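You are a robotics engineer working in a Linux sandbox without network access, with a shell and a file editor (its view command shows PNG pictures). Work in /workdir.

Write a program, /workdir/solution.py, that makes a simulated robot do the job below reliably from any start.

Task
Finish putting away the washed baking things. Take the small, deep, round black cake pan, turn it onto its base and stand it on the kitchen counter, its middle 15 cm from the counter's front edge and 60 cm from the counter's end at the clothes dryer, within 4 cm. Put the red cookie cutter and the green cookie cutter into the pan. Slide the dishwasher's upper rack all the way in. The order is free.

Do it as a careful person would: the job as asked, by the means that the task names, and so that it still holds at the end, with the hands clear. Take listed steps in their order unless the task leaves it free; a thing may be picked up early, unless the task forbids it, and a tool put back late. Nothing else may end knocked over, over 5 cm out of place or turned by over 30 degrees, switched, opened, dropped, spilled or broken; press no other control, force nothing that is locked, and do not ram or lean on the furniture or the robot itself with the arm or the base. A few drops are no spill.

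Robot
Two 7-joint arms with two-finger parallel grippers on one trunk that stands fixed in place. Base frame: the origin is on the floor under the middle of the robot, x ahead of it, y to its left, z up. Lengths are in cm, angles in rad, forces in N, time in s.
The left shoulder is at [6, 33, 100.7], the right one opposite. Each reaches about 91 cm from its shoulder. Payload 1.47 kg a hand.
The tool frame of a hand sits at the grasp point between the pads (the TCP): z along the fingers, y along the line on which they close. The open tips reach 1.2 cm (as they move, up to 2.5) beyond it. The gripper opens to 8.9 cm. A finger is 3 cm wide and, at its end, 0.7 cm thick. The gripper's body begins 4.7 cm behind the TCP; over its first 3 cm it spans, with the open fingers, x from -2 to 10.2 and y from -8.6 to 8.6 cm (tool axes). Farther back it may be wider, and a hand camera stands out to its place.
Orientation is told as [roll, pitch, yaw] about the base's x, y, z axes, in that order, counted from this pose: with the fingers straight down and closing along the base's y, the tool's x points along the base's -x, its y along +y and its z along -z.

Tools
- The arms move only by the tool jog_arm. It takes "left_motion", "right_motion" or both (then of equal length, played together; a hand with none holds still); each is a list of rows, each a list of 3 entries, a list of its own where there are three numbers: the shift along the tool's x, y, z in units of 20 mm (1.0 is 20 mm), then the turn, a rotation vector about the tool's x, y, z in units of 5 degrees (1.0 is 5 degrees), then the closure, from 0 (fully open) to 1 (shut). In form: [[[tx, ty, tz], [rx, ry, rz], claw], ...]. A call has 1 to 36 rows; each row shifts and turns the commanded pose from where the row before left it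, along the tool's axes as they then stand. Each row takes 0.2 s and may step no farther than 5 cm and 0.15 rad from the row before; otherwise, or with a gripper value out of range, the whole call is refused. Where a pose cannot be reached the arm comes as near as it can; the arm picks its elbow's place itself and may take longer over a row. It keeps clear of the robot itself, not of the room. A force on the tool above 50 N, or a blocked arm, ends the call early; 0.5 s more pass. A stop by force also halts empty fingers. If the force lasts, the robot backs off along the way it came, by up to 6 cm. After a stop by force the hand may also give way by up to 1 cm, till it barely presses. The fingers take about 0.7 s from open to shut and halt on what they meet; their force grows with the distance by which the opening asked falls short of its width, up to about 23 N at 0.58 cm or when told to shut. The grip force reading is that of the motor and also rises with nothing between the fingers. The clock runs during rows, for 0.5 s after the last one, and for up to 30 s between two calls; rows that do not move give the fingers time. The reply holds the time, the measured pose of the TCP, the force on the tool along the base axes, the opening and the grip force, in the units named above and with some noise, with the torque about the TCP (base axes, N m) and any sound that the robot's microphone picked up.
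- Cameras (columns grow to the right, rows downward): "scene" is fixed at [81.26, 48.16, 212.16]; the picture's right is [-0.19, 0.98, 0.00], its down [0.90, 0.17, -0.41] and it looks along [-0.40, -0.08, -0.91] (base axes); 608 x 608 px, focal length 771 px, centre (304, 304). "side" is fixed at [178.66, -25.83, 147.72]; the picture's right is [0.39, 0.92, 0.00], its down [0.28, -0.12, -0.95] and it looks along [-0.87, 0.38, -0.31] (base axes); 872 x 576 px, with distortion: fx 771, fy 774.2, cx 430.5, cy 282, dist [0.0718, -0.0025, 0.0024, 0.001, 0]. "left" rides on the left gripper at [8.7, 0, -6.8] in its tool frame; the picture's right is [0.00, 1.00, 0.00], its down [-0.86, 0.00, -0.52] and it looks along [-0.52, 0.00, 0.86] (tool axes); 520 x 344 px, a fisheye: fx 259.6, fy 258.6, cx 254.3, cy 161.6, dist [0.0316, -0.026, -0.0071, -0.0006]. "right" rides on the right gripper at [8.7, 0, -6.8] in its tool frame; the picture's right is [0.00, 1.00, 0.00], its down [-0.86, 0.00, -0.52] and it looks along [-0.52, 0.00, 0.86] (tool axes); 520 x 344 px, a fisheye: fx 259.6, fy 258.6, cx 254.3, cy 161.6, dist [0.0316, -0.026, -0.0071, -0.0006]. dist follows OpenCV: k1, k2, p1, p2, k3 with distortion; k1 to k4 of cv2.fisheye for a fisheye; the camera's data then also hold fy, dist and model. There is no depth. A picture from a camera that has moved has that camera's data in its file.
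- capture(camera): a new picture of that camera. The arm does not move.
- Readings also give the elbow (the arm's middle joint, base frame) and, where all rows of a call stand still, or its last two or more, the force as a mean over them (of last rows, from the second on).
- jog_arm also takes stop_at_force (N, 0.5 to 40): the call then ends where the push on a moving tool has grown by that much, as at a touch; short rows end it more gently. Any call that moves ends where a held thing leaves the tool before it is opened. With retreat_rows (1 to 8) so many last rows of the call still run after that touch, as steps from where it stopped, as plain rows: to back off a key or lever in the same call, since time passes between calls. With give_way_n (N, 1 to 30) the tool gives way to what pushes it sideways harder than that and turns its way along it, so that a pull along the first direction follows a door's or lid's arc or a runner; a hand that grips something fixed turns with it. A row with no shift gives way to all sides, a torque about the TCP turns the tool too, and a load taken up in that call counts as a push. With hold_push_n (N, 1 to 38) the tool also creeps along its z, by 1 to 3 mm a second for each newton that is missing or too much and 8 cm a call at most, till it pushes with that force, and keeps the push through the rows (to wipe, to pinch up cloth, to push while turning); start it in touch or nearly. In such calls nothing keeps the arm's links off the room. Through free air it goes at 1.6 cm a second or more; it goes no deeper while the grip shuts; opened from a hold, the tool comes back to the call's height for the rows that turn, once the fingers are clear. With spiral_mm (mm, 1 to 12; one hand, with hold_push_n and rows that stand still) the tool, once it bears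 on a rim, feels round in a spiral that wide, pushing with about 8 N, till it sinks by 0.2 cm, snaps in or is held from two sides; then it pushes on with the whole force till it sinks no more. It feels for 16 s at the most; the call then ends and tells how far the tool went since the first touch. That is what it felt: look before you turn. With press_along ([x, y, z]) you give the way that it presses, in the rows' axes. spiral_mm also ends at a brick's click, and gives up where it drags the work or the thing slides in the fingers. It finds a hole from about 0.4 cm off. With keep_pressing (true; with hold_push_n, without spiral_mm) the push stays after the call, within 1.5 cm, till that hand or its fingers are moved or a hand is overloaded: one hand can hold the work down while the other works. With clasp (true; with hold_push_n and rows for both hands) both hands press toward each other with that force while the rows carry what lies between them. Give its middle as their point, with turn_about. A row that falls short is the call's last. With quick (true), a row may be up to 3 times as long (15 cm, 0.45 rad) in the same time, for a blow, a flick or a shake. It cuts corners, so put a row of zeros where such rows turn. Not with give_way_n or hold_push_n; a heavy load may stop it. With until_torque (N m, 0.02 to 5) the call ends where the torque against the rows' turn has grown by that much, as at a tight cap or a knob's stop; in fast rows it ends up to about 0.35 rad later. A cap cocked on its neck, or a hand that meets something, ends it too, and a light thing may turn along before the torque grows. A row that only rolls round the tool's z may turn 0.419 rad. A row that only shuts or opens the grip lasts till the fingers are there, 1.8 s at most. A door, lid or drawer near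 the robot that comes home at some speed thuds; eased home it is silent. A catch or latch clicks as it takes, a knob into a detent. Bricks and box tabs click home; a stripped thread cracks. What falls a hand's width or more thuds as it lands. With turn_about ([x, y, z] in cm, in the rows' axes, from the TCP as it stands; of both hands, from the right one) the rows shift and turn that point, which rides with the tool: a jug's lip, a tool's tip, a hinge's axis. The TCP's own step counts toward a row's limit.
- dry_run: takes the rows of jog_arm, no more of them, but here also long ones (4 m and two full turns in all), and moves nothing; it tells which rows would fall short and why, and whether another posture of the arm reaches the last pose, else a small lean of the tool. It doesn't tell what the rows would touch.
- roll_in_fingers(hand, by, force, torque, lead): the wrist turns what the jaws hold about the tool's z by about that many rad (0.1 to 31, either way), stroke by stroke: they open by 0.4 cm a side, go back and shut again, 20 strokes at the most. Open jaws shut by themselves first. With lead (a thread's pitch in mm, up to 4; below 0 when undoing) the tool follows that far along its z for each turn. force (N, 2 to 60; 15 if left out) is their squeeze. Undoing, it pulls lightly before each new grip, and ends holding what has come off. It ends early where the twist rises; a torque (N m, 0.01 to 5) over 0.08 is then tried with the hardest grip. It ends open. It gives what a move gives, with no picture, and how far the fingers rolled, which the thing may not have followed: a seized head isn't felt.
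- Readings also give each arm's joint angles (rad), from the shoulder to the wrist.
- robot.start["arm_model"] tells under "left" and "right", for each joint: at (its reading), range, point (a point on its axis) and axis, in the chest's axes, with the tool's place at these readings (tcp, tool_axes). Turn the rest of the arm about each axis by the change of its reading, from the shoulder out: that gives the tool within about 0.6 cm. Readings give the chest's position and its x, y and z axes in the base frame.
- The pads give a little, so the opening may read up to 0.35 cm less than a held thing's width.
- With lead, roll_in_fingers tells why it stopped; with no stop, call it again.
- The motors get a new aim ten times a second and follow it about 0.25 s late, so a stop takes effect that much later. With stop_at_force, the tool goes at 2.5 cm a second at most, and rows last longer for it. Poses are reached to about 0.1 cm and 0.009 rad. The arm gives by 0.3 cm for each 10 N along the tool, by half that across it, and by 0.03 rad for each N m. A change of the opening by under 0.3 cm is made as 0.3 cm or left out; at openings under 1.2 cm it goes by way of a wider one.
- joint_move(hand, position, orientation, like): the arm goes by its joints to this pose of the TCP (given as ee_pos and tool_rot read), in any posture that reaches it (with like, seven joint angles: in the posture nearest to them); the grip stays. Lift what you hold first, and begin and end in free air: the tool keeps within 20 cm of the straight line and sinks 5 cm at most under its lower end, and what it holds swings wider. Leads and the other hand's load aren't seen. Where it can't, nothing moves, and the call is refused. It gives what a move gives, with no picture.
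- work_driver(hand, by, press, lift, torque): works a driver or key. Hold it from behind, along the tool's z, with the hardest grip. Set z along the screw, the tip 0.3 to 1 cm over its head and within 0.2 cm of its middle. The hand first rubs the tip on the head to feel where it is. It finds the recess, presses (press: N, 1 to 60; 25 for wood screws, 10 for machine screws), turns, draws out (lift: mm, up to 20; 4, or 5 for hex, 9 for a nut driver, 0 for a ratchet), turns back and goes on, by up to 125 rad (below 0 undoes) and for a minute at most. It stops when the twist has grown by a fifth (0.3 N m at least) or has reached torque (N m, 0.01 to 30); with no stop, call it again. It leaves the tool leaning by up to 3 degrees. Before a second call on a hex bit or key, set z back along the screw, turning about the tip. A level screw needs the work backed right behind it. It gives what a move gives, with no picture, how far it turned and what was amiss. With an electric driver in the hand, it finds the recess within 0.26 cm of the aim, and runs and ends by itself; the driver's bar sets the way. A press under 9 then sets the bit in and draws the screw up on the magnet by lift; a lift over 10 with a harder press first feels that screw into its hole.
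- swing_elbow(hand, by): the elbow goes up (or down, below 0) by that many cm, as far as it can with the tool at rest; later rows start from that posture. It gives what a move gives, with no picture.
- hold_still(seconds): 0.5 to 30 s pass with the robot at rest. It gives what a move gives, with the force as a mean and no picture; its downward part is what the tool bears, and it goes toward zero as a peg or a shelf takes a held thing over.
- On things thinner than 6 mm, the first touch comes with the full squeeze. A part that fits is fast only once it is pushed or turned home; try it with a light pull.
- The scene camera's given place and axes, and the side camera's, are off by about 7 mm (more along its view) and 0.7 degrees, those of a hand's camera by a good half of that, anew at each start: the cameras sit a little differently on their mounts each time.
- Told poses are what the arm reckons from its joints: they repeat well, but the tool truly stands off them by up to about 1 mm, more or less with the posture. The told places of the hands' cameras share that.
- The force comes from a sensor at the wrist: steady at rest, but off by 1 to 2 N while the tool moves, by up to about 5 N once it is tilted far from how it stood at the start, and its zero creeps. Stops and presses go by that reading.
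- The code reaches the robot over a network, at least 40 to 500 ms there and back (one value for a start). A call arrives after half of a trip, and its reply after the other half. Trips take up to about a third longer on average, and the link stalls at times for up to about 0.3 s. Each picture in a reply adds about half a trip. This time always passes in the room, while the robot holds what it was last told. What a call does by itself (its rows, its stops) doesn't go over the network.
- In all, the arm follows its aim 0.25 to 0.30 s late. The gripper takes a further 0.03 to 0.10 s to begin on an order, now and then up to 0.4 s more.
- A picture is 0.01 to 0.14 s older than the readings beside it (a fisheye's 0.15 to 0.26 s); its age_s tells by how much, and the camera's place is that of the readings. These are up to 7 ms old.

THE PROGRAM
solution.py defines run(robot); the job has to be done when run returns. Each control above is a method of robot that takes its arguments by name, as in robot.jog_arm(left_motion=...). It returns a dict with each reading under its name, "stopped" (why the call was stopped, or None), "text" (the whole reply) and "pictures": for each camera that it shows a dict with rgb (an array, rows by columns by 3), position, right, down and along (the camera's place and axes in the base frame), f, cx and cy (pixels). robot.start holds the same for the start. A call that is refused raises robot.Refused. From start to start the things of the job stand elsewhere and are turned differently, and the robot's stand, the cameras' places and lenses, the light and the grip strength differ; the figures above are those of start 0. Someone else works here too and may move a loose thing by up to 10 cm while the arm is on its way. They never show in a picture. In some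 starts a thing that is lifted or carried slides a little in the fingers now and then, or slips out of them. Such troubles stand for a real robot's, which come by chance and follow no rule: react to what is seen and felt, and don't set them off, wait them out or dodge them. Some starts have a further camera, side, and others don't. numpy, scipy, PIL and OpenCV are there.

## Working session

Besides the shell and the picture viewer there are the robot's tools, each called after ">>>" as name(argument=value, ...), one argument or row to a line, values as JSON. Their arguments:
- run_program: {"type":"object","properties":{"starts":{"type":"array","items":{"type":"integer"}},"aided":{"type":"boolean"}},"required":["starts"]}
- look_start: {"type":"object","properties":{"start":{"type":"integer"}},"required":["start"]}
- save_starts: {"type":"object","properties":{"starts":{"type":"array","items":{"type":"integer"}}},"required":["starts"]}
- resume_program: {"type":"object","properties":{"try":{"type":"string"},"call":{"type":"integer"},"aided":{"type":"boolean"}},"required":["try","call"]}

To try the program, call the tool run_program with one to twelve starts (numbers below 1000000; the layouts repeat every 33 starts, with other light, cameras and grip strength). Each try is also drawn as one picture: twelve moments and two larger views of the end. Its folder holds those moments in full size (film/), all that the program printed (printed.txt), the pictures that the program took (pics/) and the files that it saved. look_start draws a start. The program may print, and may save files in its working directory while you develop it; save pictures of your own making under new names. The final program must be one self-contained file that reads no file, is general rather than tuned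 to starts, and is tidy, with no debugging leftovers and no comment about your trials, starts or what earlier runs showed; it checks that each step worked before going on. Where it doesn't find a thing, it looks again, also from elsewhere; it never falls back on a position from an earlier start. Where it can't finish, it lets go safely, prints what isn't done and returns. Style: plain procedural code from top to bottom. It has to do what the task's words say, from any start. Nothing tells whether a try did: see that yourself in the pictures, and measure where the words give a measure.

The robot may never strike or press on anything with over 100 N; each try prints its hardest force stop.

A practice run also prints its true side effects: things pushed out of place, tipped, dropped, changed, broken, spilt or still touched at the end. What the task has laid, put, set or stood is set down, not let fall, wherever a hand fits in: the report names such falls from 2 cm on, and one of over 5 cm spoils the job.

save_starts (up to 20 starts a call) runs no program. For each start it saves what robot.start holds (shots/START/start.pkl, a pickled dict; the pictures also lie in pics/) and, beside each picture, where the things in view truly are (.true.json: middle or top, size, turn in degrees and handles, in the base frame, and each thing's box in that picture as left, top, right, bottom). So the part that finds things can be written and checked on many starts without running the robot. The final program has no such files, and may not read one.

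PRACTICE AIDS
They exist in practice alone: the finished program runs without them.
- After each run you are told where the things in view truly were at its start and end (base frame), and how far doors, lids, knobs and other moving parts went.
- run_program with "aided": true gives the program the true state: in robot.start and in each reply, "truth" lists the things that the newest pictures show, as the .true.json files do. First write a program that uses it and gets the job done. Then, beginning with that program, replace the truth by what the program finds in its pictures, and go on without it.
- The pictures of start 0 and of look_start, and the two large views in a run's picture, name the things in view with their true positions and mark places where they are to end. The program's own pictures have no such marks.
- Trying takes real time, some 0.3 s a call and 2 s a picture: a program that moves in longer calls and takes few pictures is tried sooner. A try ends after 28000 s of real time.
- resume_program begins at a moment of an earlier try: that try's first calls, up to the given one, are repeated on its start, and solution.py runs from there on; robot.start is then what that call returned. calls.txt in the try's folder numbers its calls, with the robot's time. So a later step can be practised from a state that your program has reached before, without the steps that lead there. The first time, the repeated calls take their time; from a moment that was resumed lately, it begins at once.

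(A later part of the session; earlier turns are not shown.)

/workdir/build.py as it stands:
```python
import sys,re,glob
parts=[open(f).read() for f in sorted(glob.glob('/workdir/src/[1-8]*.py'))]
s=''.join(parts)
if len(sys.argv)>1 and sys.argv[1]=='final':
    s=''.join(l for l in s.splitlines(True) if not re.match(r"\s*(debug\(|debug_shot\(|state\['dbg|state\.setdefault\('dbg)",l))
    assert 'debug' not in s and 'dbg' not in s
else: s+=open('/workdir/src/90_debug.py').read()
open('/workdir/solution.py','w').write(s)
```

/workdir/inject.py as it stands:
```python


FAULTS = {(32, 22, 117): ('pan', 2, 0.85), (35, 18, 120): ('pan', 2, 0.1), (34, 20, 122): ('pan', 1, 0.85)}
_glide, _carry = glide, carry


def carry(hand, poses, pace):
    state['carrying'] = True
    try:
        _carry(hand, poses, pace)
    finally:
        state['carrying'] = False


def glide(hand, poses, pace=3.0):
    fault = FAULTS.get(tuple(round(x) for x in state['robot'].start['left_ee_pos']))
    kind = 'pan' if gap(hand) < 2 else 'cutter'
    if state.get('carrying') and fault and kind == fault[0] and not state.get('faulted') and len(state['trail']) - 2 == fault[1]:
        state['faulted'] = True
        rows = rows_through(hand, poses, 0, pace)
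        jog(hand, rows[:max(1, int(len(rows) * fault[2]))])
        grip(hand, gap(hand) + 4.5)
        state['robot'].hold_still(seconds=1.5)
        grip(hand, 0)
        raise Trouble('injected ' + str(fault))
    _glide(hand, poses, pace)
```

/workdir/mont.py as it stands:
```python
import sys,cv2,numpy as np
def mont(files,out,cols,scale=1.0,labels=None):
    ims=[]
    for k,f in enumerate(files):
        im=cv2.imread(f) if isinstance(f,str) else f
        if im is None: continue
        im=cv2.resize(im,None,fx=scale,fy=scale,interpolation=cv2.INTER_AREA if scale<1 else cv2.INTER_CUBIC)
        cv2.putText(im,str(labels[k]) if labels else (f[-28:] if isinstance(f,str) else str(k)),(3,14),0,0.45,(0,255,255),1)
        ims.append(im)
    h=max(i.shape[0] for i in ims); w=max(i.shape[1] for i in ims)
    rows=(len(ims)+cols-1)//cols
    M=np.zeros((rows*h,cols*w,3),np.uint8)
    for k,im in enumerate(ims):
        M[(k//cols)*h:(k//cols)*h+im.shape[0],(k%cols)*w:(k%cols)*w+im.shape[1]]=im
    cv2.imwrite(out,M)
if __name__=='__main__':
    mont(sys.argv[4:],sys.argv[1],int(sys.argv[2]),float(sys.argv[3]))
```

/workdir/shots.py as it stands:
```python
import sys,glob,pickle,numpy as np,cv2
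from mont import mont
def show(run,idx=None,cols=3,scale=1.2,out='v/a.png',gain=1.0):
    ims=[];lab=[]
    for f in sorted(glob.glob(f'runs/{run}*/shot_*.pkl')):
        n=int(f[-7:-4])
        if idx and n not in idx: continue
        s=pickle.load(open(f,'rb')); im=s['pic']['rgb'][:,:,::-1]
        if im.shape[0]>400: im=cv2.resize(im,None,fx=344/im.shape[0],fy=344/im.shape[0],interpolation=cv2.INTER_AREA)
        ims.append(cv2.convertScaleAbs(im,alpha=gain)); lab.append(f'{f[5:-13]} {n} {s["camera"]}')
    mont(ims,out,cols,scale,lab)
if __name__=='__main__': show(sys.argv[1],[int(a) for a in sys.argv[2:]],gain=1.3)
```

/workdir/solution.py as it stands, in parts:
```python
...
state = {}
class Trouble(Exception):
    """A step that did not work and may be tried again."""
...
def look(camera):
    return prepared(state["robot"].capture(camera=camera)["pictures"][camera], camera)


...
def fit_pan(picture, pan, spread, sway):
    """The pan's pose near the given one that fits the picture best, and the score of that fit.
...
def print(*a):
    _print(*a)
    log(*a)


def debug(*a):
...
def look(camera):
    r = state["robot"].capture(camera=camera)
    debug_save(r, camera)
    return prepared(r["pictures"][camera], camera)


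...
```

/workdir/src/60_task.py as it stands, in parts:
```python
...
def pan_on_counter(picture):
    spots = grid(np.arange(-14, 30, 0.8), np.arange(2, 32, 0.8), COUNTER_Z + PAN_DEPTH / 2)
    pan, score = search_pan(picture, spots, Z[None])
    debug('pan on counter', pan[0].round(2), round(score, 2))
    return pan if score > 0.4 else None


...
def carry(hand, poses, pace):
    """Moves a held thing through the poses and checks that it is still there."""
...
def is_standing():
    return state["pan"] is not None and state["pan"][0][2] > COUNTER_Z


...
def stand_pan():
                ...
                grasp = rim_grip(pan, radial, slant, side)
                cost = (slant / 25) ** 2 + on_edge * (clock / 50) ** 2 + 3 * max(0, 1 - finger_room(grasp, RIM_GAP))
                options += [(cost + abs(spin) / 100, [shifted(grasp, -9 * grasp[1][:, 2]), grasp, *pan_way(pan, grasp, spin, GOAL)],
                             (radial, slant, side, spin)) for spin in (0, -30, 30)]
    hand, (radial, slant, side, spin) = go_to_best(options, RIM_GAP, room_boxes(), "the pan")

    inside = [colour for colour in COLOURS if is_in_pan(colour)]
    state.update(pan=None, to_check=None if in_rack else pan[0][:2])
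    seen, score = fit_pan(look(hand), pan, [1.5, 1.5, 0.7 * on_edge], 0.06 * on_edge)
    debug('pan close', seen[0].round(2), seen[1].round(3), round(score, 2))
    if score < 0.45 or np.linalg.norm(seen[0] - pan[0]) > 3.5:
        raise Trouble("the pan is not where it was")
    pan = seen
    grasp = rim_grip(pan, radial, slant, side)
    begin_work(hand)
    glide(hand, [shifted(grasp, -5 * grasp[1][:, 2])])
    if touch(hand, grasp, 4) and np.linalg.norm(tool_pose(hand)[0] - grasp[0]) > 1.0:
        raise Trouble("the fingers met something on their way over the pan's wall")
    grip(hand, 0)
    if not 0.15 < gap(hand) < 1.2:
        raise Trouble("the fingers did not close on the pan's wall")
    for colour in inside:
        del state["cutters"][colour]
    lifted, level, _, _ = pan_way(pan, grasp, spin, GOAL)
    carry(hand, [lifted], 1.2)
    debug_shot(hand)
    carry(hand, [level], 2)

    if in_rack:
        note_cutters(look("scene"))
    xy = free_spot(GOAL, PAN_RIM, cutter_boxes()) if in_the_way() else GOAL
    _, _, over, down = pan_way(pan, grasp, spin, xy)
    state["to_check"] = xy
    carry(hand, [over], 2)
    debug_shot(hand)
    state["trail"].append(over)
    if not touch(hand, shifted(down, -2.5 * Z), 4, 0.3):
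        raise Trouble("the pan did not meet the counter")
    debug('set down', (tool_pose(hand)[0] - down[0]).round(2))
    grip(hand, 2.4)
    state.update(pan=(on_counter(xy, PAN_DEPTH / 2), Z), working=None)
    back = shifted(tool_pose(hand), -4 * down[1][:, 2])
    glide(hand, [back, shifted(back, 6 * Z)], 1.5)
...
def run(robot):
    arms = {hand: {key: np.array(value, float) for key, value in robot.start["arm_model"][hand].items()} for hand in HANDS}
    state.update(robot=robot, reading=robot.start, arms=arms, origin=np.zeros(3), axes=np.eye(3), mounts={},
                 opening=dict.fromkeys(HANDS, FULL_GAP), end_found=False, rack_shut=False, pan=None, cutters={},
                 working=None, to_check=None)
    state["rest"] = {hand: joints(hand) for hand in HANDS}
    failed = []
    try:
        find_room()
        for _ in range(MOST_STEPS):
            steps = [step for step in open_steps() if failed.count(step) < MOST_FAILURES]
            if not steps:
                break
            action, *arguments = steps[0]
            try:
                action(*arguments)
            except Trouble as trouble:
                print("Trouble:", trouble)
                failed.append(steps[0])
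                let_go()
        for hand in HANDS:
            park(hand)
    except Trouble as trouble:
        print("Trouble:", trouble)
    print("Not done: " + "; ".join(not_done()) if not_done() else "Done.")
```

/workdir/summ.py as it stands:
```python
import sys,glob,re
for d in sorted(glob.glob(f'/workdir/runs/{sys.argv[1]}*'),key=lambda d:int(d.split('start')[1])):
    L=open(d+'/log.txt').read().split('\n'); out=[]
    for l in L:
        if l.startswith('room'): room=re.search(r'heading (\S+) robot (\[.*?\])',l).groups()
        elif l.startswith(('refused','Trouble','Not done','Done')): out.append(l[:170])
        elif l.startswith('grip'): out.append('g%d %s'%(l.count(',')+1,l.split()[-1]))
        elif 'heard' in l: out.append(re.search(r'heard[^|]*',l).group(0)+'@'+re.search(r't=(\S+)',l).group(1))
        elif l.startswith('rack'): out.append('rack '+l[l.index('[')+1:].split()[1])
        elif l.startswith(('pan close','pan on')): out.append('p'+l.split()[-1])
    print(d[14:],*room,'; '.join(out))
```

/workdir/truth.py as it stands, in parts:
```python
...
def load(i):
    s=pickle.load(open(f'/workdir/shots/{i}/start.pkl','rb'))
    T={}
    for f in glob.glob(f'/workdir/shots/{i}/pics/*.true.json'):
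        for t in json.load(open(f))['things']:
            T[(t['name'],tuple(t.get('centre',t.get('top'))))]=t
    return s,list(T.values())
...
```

View /workdir/v/a.png

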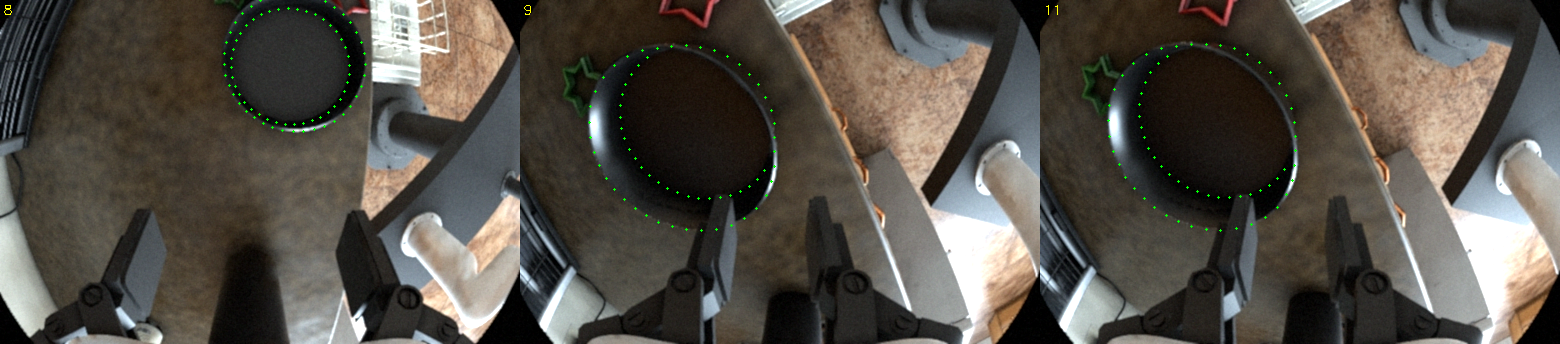

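```bash
cd /workdir && python3 - <<'E'
def sub(f,a,b):
    s=open(f).read(); assert s.count(a)==1,(f,a,s.count(a)); open(f,'w').write(s.replace(a,b))
T='src/60_task.py'
sub(T,'''    seen, score = fit_pan(look(hand), pan, [1.5, 1.5, 0.7 * on_edge], 0.06 * on_edge)
    debug('pan close', seen[0].round(2), seen[1].round(3), round(score, 2))
    if score < 0.45 or np.linalg.norm(seen[0] - pan[0]) > 3.5:
        raise Trouble("the pan is not where it was")
    pan = seen
''','''    if in_rack:
        seen, score = fit_pan(look(hand), pan, [1.5, 1.5, 0.7 * on_edge], 0.06 * on_edge)
        debug('pan close', seen[0].round(2), seen[1].round(3), round(score, 2))
        if score < 0.45 or np.linalg.norm(seen[0] - pan[0]) > 3.5:
            raise Trouble("the pan is not where it was")
        pan = seen
''')
import pickle
key=lambda i: tuple(round(x) for x in pickle.load(open(f'shots/{i}/start.pkl','rb'))['left_ee_pos'])
F={key(3):('pan',2,0.85), key(0):('pan',1,0.3), key(7):('pan',2,0.75), key(12):('cutter',1,0.93), key(19):('cutter',0,0.9), key(10):('pan',1,0.65)}
print(F)
s=open('inject.py').read()
a=s.index('FAULTS'); b=s.index('\n',a)
open('inject.py','w').write(s[:a]+"FAULTS = "+repr(F)+s[b:])
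E
python3 build.py && cat inject.py >> solution.py && python3 -c "import solution"
```

```text
{(32, 22, 117): ('pan', 2, 0.85), (34, 51, 114): ('pan', 1, 0.3), (39, -4, 113): ('pan', 2, 0.75), (36, 15, 123): ('cutter', 1, 0.93), (32, 22, 121): ('cutter', 0, 0.9), (34, 19, 117): ('pan', 1, 0.65)}
```

>>> run_program(
  starts=[3,0,7,12,19,10],
  aided=true,
)

```text
start 3: the program ran to its end; ended at 332 s after 155 calls; force stops 0; side effects: none; picture: runs/014_start3/film.png
truly, at the start (base frame, cm): cake pan middle [70.3, -12.3, 73.3], turned -135.0 degrees; left counter top [62.9, 31.8, 91.0], turned -135.0 degrees; cookie mold middle [59.1, 22.5, 91.6], turned 155.0 degrees; cookie mold middle [69.4, 32.2, 91.6], turned -64.0 degrees; upper dishwasher rack middle [72.0, 0.5, 67.5], slid to 36.0 (shut 0.0, open 38.0); shaker lid middle [40.6, 58.3, 109.9], turned -135.0 degrees; shaker cup middle [40.6, 58.3, 99.3], turned -135.0 degrees; cup size dial middle [77.8, 10.2, 113.2], turned to 60.0 degrees (shut 0.0, open 120.0)
truly, at the end (base frame, cm): cake pan middle [57.7, 40.4, 93.1], turned -142.0 degrees; left counter top [62.9, 31.8, 91.0], turned -135.0 degrees; cookie mold middle [58.3, 37.0, 92.0], turned 97.0 degrees; cookie mold middle [57.0, 44.1, 92.0], turned -75.0 degrees; upper dishwasher rack middle [97.4, 26.0, 67.5], slid to -0.0 (shut 0.0, open 38.0); shaker lid middle [40.6, 58.3, 109.9], turned -135.0 degrees; radio power button middle [44.8, 73.1, 125.8], slid to -0.0 (shut 0.0, open 0.3); drink mix tub middle [31.8, 67.2, 95.7], turned -90.0 degrees; shaker cup middle [40.6, 58.3, 99.3], turned -135.0 degrees; radio tuning knob middle [57.5, 59.6, 125.8], turned to 40.0 degrees (shut 0.0, open 240.0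); soy sauce bottle middle [42.8, 84.5, 100.2], turned -85.0 degrees
truly, parts that move: upper dishwasher rack slides from 0 (shut) to 380 (open) mm: 360 at the start, -0 to 360 on the way, -0 at the end; cup size dial turns from 0 (shut) to 120 (open) degrees: 60 at the start, 60 to 60 on the way, 60 at the end; radio tuning knob turns from 0 (shut) to 240 (open) degrees: 40 at the start, 40 to 40 on the way, 40 at the end; radio power button slides from 0 (shut) to 3 (open) mm: -0 at the start, -0 to -0 on the way, -0 at the end; brew button slides from 0 (shut) to 3 (open) mm: -0 at the start, -0 to -0 on the way, -0 at the end; brewer lid turns from 0 (shut) to 80 (open) degrees: -0 at the start, -0 to -0 on the way, -0 at the end; bug lamp switch turns from 0 (shut) to 40 (open) degrees: -0 at the start, -0 to -0 on the way, -0 at the end; bug lamp tray slides from 0 (shut) to 60 (open) mm: 0 at the start, 0 to 0 on the way, 0 at the end
Trouble: injected ('pan', 2, 0.85)
Done.

start 0: the program ran to its end; ended at 302 s after 140 calls; force stops 0; side effects: none; picture: runs/014_start0/film.png
truly, at the start (base frame, cm): cake pan middle [63.4, 41.0, 73.3], turned -90.0 degrees; left counter top [27.0, 67.0, 91.0], turned -90.0 degrees; cookie mold middle [30.0, 56.7, 91.6], turned 148.0 degrees; cookie mold middle [42.6, 63.0, 91.6], turned -46.0 degrees; upper dishwasher rack middle [55.6, 51.2, 67.5], slid to 36.0 (shut 0.0, open 38.0); cup size dial middle [52.8, 62.2, 113.2], turned to 60.0 degrees (shut 0.0, open 120.0); brewer lid middle [57.0, 68.5, 117.3], turned to -0.0 degrees (shut 0.0, open 80.0); brew button middle [61.0, 62.6, 113.2], slid to -0.0 (shut 0.0, open 0.3); pod coffee brewer middle [57.0, 77.5, 104.0], turned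 0.0 degrees
truly, at the end (base frame, cm): cake pan middle [17.5, 69.2, 93.1], turned -138.0 degrees; left counter top [27.0, 67.0, 91.0], turned -90.0 degrees; cookie mold middle [14.7, 71.0, 92.0], turned 150.0 degrees; cookie mold middle [20.1, 68.3, 92.0], turned 164.0 degrees; upper dishwasher rack middle [55.6, 87.2, 67.5], slid to -0.0 (shut 0.0, open 38.0); radio tuning knob middle [3.5, 82.8, 125.8], turned to 40.0 degrees (shut 0.0, open 240.0); cup size dial middle [52.8, 62.2, 113.2], turned to 60.0 degrees (shut 0.0, open 120.0); shaker lid middle [-7.5, 70.0, 109.9], turned -90.0 degrees; brewer lid middle [57.0, 68.5, 117.3], turned to -0.0 degrees (shut 0.0, open 80.0); shaker cup middle [-7.5, 70.0, 99.3], turned -90.0 degrees; bug lamp switch middle [30.3, 96.8, 118.2], turned to -0.0 degrees (shut 0.0, open 40.0); brew button middle [61.0, 62.6, 113.2], slid to -0.0 (shut 0.0, open 0.3); radio power button middle [-15.0, 83.4, 125.8], slid to -0.0 (shut 0.0, open 0.3); pod coffee brewer middle [57.0, 77.5, 104.0], turned 0.0 degrees
truly, parts that move: upper dishwasher rack slides from 0 (shut) to 380 (open) mm: 360 at the start, -0 to 360 on the way, -0 at the end; cup size dial turns from 0 (shut) to 120 (open) degrees: 60 at the start, 60 to 60 on the way, 60 at the end; brewer lid turns from 0 (shut) to 80 (open) degrees: -0 at the start, -0 to -0 on the way, -0 at the end; brew button slides from 0 (shut) to 3 (open) mm: -0 at the start, -0 to -0 on the way, -0 at the end; radio tuning knob turns from 0 (shut) to 240 (open) degrees: 40 at the start, 40 to 40 on the way, 40 at the end; bug lamp switch turns from 0 (shut) to 40 (open) degrees: -0 at the start, -0 to -0 on the way, -0 at the end; radio power button slides from 0 (shut) to 3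 (open) mm: -0 at the start, -0 to -0 on the way, -0 at the end; lower dishwasher rack slides from 0 (shut) to 460 (open) mm: 440 at the start, 440 to 440 on the way, 440 at the end
Trouble: injected ('pan', 1, 0.3)
Done.

start 7: the program ran to its end; ended at 315 s after 154 calls; force stops 0; side effects: none; picture: runs/014_start7/film.png
truly, at the start (base frame, cm): cake pan middle [41.0, -63.4, 73.3], turned 180.0 degrees; left counter top [67.0, -27.0, 91.0], turned -180.0 degrees; cookie mold middle [61.4, -27.6, 91.6], turned 91.0 degrees; cookie mold middle [56.4, -53.2, 91.6], turned -36.0 degrees; upper dishwasher rack middle [51.2, -55.6, 67.5], slid to 36.0 (shut 0.0, open 38.0); shaker lid middle [70.0, 7.5, 109.9], turned -180.0 degrees; shaker cup middle [70.0, 7.5, 99.3], turned -180.0 degrees; drink mix tub middle [70.0, 20.0, 95.7], turned -135.0 degrees
truly, at the end (base frame, cm): cake pan middle [69.6, -16.5, 93.1], turned 180.0 degrees; left counter top [67.0, -27.0, 91.0], turned -180.0 degrees; cookie mold middle [66.6, -18.3, 92.0], turned 120.0 degrees; cookie mold middle [73.0, -15.2, 92.0], turned 12.0 degrees; upper dishwasher rack middle [87.2, -55.6, 67.5], slid to -0.0 (shut 0.0, open 38.0); brew button middle [62.6, -61.0, 113.2], slid to -0.0 (shut 0.0, open 0.3); cup size dial middle [62.2, -52.8, 113.2], turned to 60.0 degrees (shut 0.0, open 120.0)
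truly, parts that move: upper dishwasher rack slides from 0 (shut) to 380 (open) mm: 360 at the start, -0 to 360 on the way, -0 at the end; radio tuning knob turns from 0 (shut) to 240 (open) degrees: 40 at the start, 40 to 40 on the way, 40 at the end; radio power button slides from 0 (shut) to 3 (open) mm: -0 at the start, -0 to -0 on the way, -0 at the end; brew button slides from 0 (shut) to 3 (open) mm: -0 at the start, -0 to -0 on the way, -0 at the end; cup size dial turns from 0 (shut) to 120 (open) degrees: 60 at the start, 60 to 60 on the way, 60 at the end; brewer lid turns from 0 (shut) to 80 (open) degrees: -0 at the start, -0 to -0 on the way, -0 at the end; bug lamp switch turns from 0 (shut) to 40 (open) degrees: -0 at the start, -0 to -0 on the way, -0 at the end; bug lamp tray slides from 0 (shut) to 60 (open) mm: 0 at the start, 0 to 0 on the way, 0 at the end
Trouble: injected ('pan', 2, 0.75)
Done.

start 12: the program ran to its end; ended at 296 s after 150 calls; force stops 0; side effects: none; picture: runs/014_start12/film.png
truly, at the start (base frame, cm): cake pan middle [73.8, -22.9, 73.3], turned -135.0 degrees; left counter top [66.5, 21.2, 91.0], turned -135.0 degrees; cookie mold middle [82.3, 20.5, 91.6], turned 67.0 degrees; cookie mold middle [67.5, 23.4, 91.6], turned -4.0 degrees; upper dishwasher rack middle [75.5, -10.1, 67.5], slid to 36.0 (shut 0.0, open 38.0); shaker lid middle [44.2, 47.7, 109.9], turned -135.0 degrees; shaker cup middle [44.2, 47.7, 99.3], turned -135.0 degrees; radio tuning knob middle [61.0, 49.0, 125.8], turned to 40.0 degrees (shut 0.0, open 240.0)
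truly, at the end (base frame, cm): cake pan middle [61.8, 29.4, 93.1], turned -170.0 degrees; left counter top [66.5, 21.2, 91.0], turned -135.0 degrees; cookie mold middle [62.3, 26.0, 92.0], turned -178.0 degrees; cookie mold middle [60.5, 32.8, 92.0], turned 15.0 degrees; upper dishwasher rack middle [101.0, 15.4, 67.5], slid to -0.0 (shut 0.0, open 38.0); radio power button middle [48.4, 62.5, 125.8], slid to -0.0 (shut 0.0, open 0.3); shaker lid middle [44.2, 47.7, 109.9], turned -135.0 degrees; drink mix tub middle [35.3, 56.6, 95.7], turned -90.0 degrees; shaker cup middle [44.2, 47.7, 99.3], turned -135.0 degrees; soy sauce bottle middle [46.3, 73.9, 100.2], turned -85.0 degrees; air freshener can middle [42.4, 84.9, 103.0], turned -85.0 degrees; radio tuning knob middle [61.0, 49.0, 125.8], turned to 40.0 degrees (shut 0.0, open 240.0); lint trap lid middle [12.7, 88.4, 93.4], turned to -0.0 degrees (shut 0.0, open 100.0)
truly, parts that move: upper dishwasher rack slides from 0 (shut) to 380 (open) mm: 360 at the start, -0 to 360 on the way, -0 at the end; radio tuning knob turns from 0 (shut) to 240 (open) degrees: 40 at the start, 40 to 40 on the way, 40 at the end; radio power button slides from 0 (shut) to 3 (open) mm: -0 at the start, -0 to -0 on the way, -0 at the end; lint trap lid turns from 0 (shut) to 100 (open) degrees: -0 at the start, -0 to -0 on the way, -0 at the end; cup size dial turns from 0 (shut) to 120 (open) degrees: 60 at the start, 60 to 60 on the way, 60 at the end; brew button slides from 0 (shut) to 3 (open) mm: -0 at the start, -0 to -0 on the way, -0 at the end; brewer lid turns from 0 (shut) to 80 (open) degrees: -0 at the start, -0 to -0 on the way, -0 at the end; bug lamp switch turns from 0 (shut) to 40 (open) degrees: -0 at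 the start, -0 to -0 on the way, -0 at the end
Trouble: injected ('cutter', 1, 0.93)
Done.

start 19: the program ran to its end; ended at 279 s after 144 calls; force stops 0; side effects: none; picture: runs/014_start19/film.png
truly, at the start (base frame, cm): cake pan middle [70.3, -5.2, 73.3], turned -135.0 degrees; left counter top [62.9, 38.9, 91.0], turned -135.0 degrees; cookie mold middle [60.0, 29.4, 91.6], turned 137.0 degrees; cookie mold middle [73.6, 38.0, 91.6], turned -126.0 degrees; upper dishwasher rack middle [72.0, 7.6, 67.5], slid to 36.0 (shut 0.0, open 38.0)
truly, at the end (base frame, cm): cake pan middle [57.6, 47.3, 93.1], turned -134.0 degrees; left counter top [62.9, 38.9, 91.0], turned -135.0 degrees; cookie mold middle [60.2, 44.8, 92.0], turned 135.0 degrees; cookie mold middle [55.1, 49.6, 92.0], turned -135.0 degrees; upper dishwasher rack middle [97.4, 33.0, 67.5], slid to -0.0 (shut 0.0, open 38.0); shaker lid middle [40.6, 65.4, 109.9], turned -135.0 degrees; shaker cup middle [40.6, 65.4, 99.3], turned -135.0 degrees; radio power button middle [44.8, 80.2, 125.8], slid to -0.0 (shut 0.0, open 0.3); drink mix tub middle [31.8, 74.3, 95.7], turned -90.0 degrees; radio tuning knob middle [57.5, 66.7, 125.8], turned to 40.0 degrees (shut 0.0, open 240.0)
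truly, parts that move: upper dishwasher rack slides from 0 (shut) to 380 (open) mm: 360 at the start, -0 to 360 on the way, -0 at the end; radio tuning knob turns from 0 (shut) to 240 (open) degrees: 40 at the start, 40 to 40 on the way, 40 at the end; radio power button slides from 0 (shut) to 3 (open) mm: -0 at the start, -0 to -0 on the way, -0 at the end; cup size dial turns from 0 (shut) to 120 (open) degrees: 60 at the start, 60 to 60 on the way, 60 at the end; brewer lid turns from 0 (shut) to 80 (open) degrees: -0 at the start, -0 to -0 on the way, -0 at the end; brew button slides from 0 (shut) to 3 (open) mm: -0 at the start, -0 to -0 on the way, -0 at the end; bug lamp switch turns from 0 (shut) to 40 (open) degrees: -0 at the start, -0 to -0 on the way, -0 at the end; bug lamp tray slides from 0 (shut) to 60 (open) mm: 0 at the start, 0 to 0 on the way, 0 at the end
Trouble: injected ('cutter', 0, 0.9)
Done.

start 10: the program ran to its end; ended at 299 s after 155 calls; force stops 0; side effects: none; picture: runs/014_start10/film.png
truly, at the start (base frame, cm): cake pan middle [70.3, -12.3, 73.3], turned -135.0 degrees; left counter top [62.9, 31.8, 91.0], turned -135.0 degrees; cookie mold middle [65.5, 28.8, 91.6], turned -153.0 degrees; cookie mold middle [75.1, 6.9, 91.6], turned 106.0 degrees; upper dishwasher rack middle [72.0, 0.5, 67.5], slid to 36.0 (shut 0.0, open 38.0); shaker lid middle [40.7, 58.3, 109.9], turned -135.0 degrees; shaker cup middle [40.7, 58.3, 99.3], turned -135.0 degrees; cup size dial middle [77.8, 10.2, 113.2], turned to 60.0 degrees (shut 0.0, open 120.0)
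truly, at the end (base frame, cm): cake pan middle [57.3, 41.0, 93.1], turned -91.0 degrees; left counter top [62.9, 31.8, 91.0], turned -135.0 degrees; cookie mold middle [55.0, 43.0, 92.0], turned -135.0 degrees; cookie mold middle [59.6, 39.1, 92.0], turned -138.0 degrees; upper dishwasher rack middle [97.4, 25.9, 67.5], slid to -0.0 (shut 0.0, open 38.0); shaker lid middle [40.7, 58.3, 109.9], turned -135.0 degrees; radio power button middle [44.8, 73.1, 125.8], slid to -0.0 (shut 0.0, open 0.3); drink mix tub middle [31.8, 67.2, 95.7], turned -90.0 degrees; shaker cup middle [40.7, 58.3, 99.3], turned -135.0 degrees; radio tuning knob middle [57.5, 59.6, 125.8], turned to 40.0 degrees (shut 0.0, open 240.0); soy sauce bottle middle [42.8, 84.5, 100.2], turned -85.0 degrees
truly, parts that move: upper dishwasher rack slides from 0 (shut) to 380 (open) mm: 360 at the start, -0 to 360 on the way, -0 at the end; cup size dial turns from 0 (shut) to 120 (open) degrees: 60 at the start, 60 to 60 on the way, 60 at the end; radio power button slides from 0 (shut) to 3 (open) mm: -0 at the start, -0 to -0 on the way, -0 at the end; brew button slides from 0 (shut) to 3 (open) mm: -0 at the start, -0 to -0 on the way, -0 at the end; brewer lid turns from 0 (shut) to 80 (open) degrees: -0 at the start, -0 to -0 on the way, -0 at the end; bug lamp switch turns from 0 (shut) to 40 (open) degrees: -0 at the start, -0 to -0 on the way, -0 at the end; lower dishwasher rack slides from 0 (shut) to 460 (open) mm: 440 at the start, 440 to 440 on the way, 440 at the end; towel chest top drawer slides from 0 (shut) to 370 (open) mm: 0 at the start, 0 to 0 on the way, 0 at the end
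Trouble: injected ('pan', 1, 0.65)
Done.
```

```bash
cd /workdir && python3 summ.py 014; python3 summ.py 013; python3 - <<'E'
import pickle,glob,collections,numpy as np
from scipy.spatial.transform import Rotation
C=collections.Counter(); rel=[]
for f in glob.glob('shots/*/start.pkl'):
    s=pickle.load(open(f,'rb'))
    for k,p in s['pictures'].items():
        C[(k,p.get('model'),p['rgb'].shape,'dist' in p)]+=1
        if k in('left','right'):
            A=Rotation.from_euler('xyz',s[k+'_tool_rot']).as_matrix()@np.diag([-1.,1,-1])
            rel.append(np.r_[(np.array(p['position'])-s[k+'_ee_pos'])@A,np.array(p['along'])@A,p['f']])
for k,v in C.items(): print(k,v)
rel=np.array(rel); print(rel.min(0).round(2),rel.max(0).round(2))
E
```

```text
014_start0 -0.60 [-16.58 -54.38   0.  ] p1.05; Trouble: injected ('pan', 1, 0.3); p1.12; p1.46; g2 4.79; p1.08; g1 4.79; p1.13; rack 9.46; p1.23; Done.
014_start3 -45.20 [-11.96 -54.54   0.  ] p0.78; Trouble: injected ('pan', 2, 0.85); p1.16; p1.38; g2 4.79; p1.28; g4 4.79; p0.94; rack 8.94; p1.36; Done.
014_start7 -90.00 [-16.65 -54.5    0.  ] p0.98; Trouble: injected ('pan', 2, 0.75); p0.34; p0.84; p1.55; g2 4.8; p1.39; g1 5.0; p0.86; rack 8.78; p1.18; Done.
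014_start10 -45.20 [-11.71 -54.74   0.  ] p0.81; heard: thud@70.7; Trouble: injected ('pan', 1, 0.65); p0.83; p1.45; g2 4.8; p1.02; g1 4.99; p1.06; heard: thud@278.3; rack 8.75; p1.24; Done.
014_start12 -45.35 [-22.25 -49.65   0.  ] g2 4.79; Trouble: injected ('cutter', 1, 0.93); p1.22; p1.3; g2 4.9; p1.3; g1 5.02; p1.08; rack 9.02; p1.13; Done.
014_start19 -45.40 [ -6.49 -59.35   0.  ] p0.93; p1.23; g1 4.8; Trouble: injected ('cutter', 0, 0.9); p1.03; g1 4.8; p0.69; g2 4.8; p1.1; rack 9.09; p1.11; Done.
013_start3 -45.40 [-12.02 -54.58   0.  ] p0.84; Trouble: injected ('pan', 2, 0.85); p1.36; p0.28; Trouble: the pan is not where it was; p1.32; p0.3; Trouble: the pan is not where it was; p1.39; p0.31; Trouble: the pan is not where it was; p1.38; p0.28; Trouble: the pan is not where it was; p1.34; g2 4.79; p1.33; g4 4.79; p1.09; rack 9.12; p1.21; Not done: the pan does not stand at its place
013_start5 -45.40 [-17.06 -49.22   0.  ] g2 4.9; p1.23; p1.53; g1 5.03; p1.4; g3 4.96; p1.19; rack 9.51; p1.38; Done.
013_start13 -45.00 [-16.9 -49.3   0. ] p1.26; heard: thud@70.4; Trouble: injected ('pan', 2, 0.1); p0.18; p0.81; p1.59; g1 4.88; p1.28; g1 4.88; p1.19; heard: thud@299.4; rack 9.04; p1.26; Done.
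013_start15 -45.15 [ -7.17 -49.33   0.  ] p1.02; heard: thud@80.6; Trouble: injected ('pan', 1, 0.85); p0.93; p1.5; g1 4.82; p1.34; g1 5.11; p0.94; rack 9.1; p1.39; Done.
('scene', None, (608, 608, 3), False) 37
('right', 'fisheye', (344, 520, 3), True) 37
('left', 'fisheye', (344, 520, 3), True) 37
('side', 'radial', (576, 872, 3), True) 37
[ 8.550e+00 -1.000e-01 -6.850e+00 -5.200e-01 -0.000e+00  8.500e-01
  2.596e+02] [ 8.820e+00  8.000e-02 -6.670e+00 -5.100e-01  0.000e+00  8.600e-01
  2.596e+02]
```

```bash
cd /workdir && for r in 010 011 012 013 014; do echo $r; grep -h "^pan on counter" runs/${r}_*/log.txt | awk '{print $NF}' | sort -n | uniq -c | awk '{printf "%s(%s) ",$2,$1}'; echo; done; grep -n -B3 "pan on counter.* 0.69" runs/014_start19/log.txt | cut -c1-200; python3 shots.py 014_start19 8 9 10 11 12 13
```

```text
010
1.04(1) 1.05(1) 1.09(2) 1.11(2) 1.13(1) 1.14(1) 1.17(1) 1.18(1) 1.19(2) 1.21(2) 1.24(1) 1.26(1) 1.28(2) 1.29(1) 1.31(2) 1.32(1) 1.35(1) 1.37(1) 1.38(2) 1.4(1) 1.46(1) 1.47(4) 1.49(2) 1.51(1) 1.56(2) 1.57(1) 1.6(1) 1.66(1) 
011
0.68(1) 0.75(1) 0.85(1) 0.87(1) 0.95(2) 1.03(1) 1.12(1) 1.14(2) 1.16(1) 1.17(1) 1.25(1) 1.26(1) 1.27(2) 1.3(1) 1.32(3) 1.33(1) 1.34(1) 1.36(1) 1.38(1) 1.4(2) 1.45(2) 1.47(1) 1.48(1) 1.52(2) 
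012
0.14(3) 0.15(3) 0.18(1) 0.2(2) 0.21(3) 0.22(2) 0.23(1) 0.24(2) 0.25(1) 0.26(1) 0.27(1) 0.28(2) 1.07(1) 1.16(1) 1.27(1) 1.3(1) 1.34(1) 1.35(1) 1.37(2) 1.4(1) 1.45(2) 1.49(1) 1.54(2) 1.56(1) 
013
0.18(1) 0.94(1) 1.09(1) 1.19(2) 1.21(1) 1.26(1) 1.28(1) 1.32(1) 1.33(1) 1.34(2) 1.36(1) 1.38(2) 1.39(2) 1.4(1) 1.5(1) 1.53(1) 1.59(1) 
014
0.34(1) 0.69(1) 0.86(1) 0.94(1) 1.02(1) 1.03(1) 1.06(1) 1.08(2) 1.1(1) 1.11(1) 1.13(2) 1.16(1) 1.18(1) 1.23(2) 1.24(1) 1.28(1) 1.3(2) 1.36(1) 1.38(1) 1.39(1) 1.45(1) 1.46(1) 1.55(1) 
142-swing left [ 0.14  0.22 -0.25  1.31 -0.24  1.67  1.71] [-0.01 -0.01  0.01  0.01 -0.   -0.01 -0.  ] t=173.1 p=[  2.31  11.57 113.91] F=[-0.1  0.1 -0.5] M=[0. 0. 0.] w=5.79 g=0.1 stop= 
143-jog left 2 {} t=175.1 p=[  2.38  11.57 113.93] F=[-0.1 -0.1 -0.2] M=[ 0.01 -0.01 -0.01] w=8.4 g=0.1 stop= 
144-shot 15 left [('cake ', [0.3, 14.9, 93.1], 0, -134.0), ('cooki', [14.7, 4.0, 91.6], 0, 137.0), ('cooki', [-3.1, 14.7, 92.0], 0, -135.0)]
145:pan on counter [ 0.3  14.74 93.1 ] 0.69 
```

View /workdir/v/a.png

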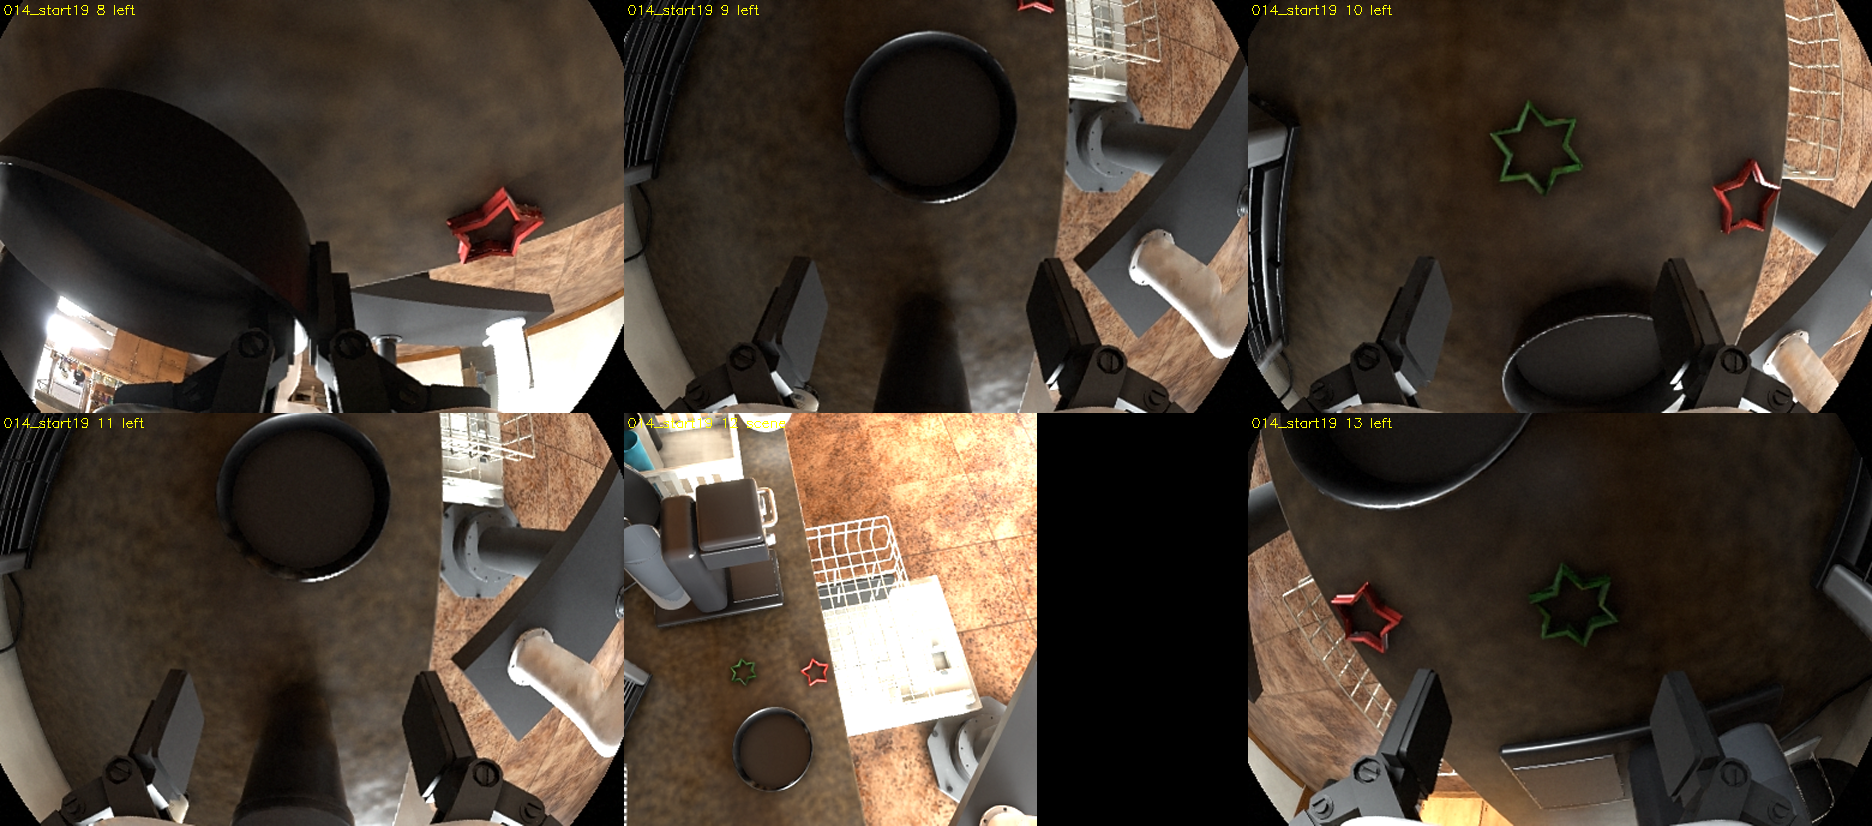

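```bash
cd /workdir && python3 - <<'E'
def sub(f,a,b,n=1):
    s=open(f).read(); assert s.count(a)==n,(f,a,s.count(a)); open(f,'w').write(s.replace(a,b))
T='src/60_task.py'
sub(T,'''    state["to_check"] = xy
    carry(hand, [lifted, over], 2)''','''    state["to_check"] = state["pan"][0][:2] if is_standing() else xy
    carry(hand, [lifted, over], 2)''')
sub(T,"return pan if score > 0.4 else None","return pan if score > 0.45 else None")
sub(T,"except Trouble as trouble:","except (Trouble, robot.Refused) as trouble:",2)
E
python3 build.py final && wc solution.py && awk 'length>120{print FILENAME": "FNR": "length": "$0}' solution.py; python3 -m pyflakes solution.py 2>&1 | head; python3 - <<'E'
import ast,re
s=open('/workdir/solution.py').read(); t=ast.parse(s)
names=[n.id for n in ast.walk(t) if isinstance(n,ast.Name) and isinstance(n.ctx,ast.Load)]
for n in t.body:
    if isinstance(n,ast.Assign):
        for x in ast.walk(n.targets[0]):
            if isinstance(x,ast.Name) and x.id not in names: print('unused const',x.id)
    if isinstance(n,ast.FunctionDef):
        if n.name not in names and n.name!='run': print('unused func',n.name)
        loads={x.id for x in ast.walk(n) if isinstance(x,ast.Name) and isinstance(x.ctx,ast.Load)}
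        for x in ast.walk(n):
            if isinstance(x,ast.Name) and isinstance(x.ctx,ast.Store) and x.id not in loads and x.id!='_': print('unused var',n.name,x.id)
            if isinstance(x,ast.arg) and x.arg not in loads: print('unused arg',n.name,x.arg)
E
```

```text
 1142  7006 54427 solution.py
solution.py: 254: 122:             q, first, least, slack, which, places, axes = (a[keep] for a in (q, first, least, slack, which, places, axes))
solution.py: 261: 122:             rated += [(options[k][0] + cost, hand, start, *options[k][1:]) for k, cost, start in zip(which, costs, first)]
solution.py: 299: 125:         return [(-18, 31, 0, 37, COUNTER_Z, COUNTER_Z + PAN_DEPTH), (*RACK_SIDES, RACK_OUT, 0, 63, RACK_FLOOR + 2 * PAN_RIM)]
solution.py: 453: 122:             sample(picture, brightness(picture), to_room(picture["position"]) + (spots[:, None] + radius * ring) @ axes.T)
solution.py: 472: 124:     return np.stack([picture["cy"] + picture.get("fy", picture["f"]) * y * scale, picture["cx"] + picture["f"] * x * scale])
solution.py: 528: 123:     """For each pan pose: pixels on its outline and on its floor's edge, the way to their brighter side, and which show."""
solution.py: 546: 123:     return np.concatenate([outline, floor_edge], 1), np.concatenate([outward, inward], 1), np.hstack([shows | True, shows])
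solution.py: 871: 132:                 options += [(cost + abs(spin) / 100, [shifted(grasp, -9 * grasp[1][:, 2]), grasp, *pan_way(pan, grasp, spin, GOAL)],
solution.py: 955: 137:             options.append((cost + abs(spin) / 200, [shifted(pose, -9 * pose[1][:, 2]), pose, shifted(pose, 5 * Z), there], (yaw, lean)))
solution.py: 1002: 122:     return free_spot((state["cutters"][colour] + GOAL) / 2, CUTTER_REACH, [goal_box] + pan_boxes() + cutter_boxes(colour))
solution.py: 1006: 121:     """Ways to lift the held cutter and lower it onto a spot. Each choice is the spot and the cutter's height over it."""
solution.py: 1022: 121:     """Takes a cutter and sets it down on one of these spots or, if its grip reaches none, where it is easier to take."""
solution.py: 1117: 123:     arms = {hand: {key: np.array(value, float) for key, value in robot.start["arm_model"][hand].items()} for hand in HANDS}
python3.13: No module named pyflakes
unused var go_to_best cost
unused var go_to_best poses
```

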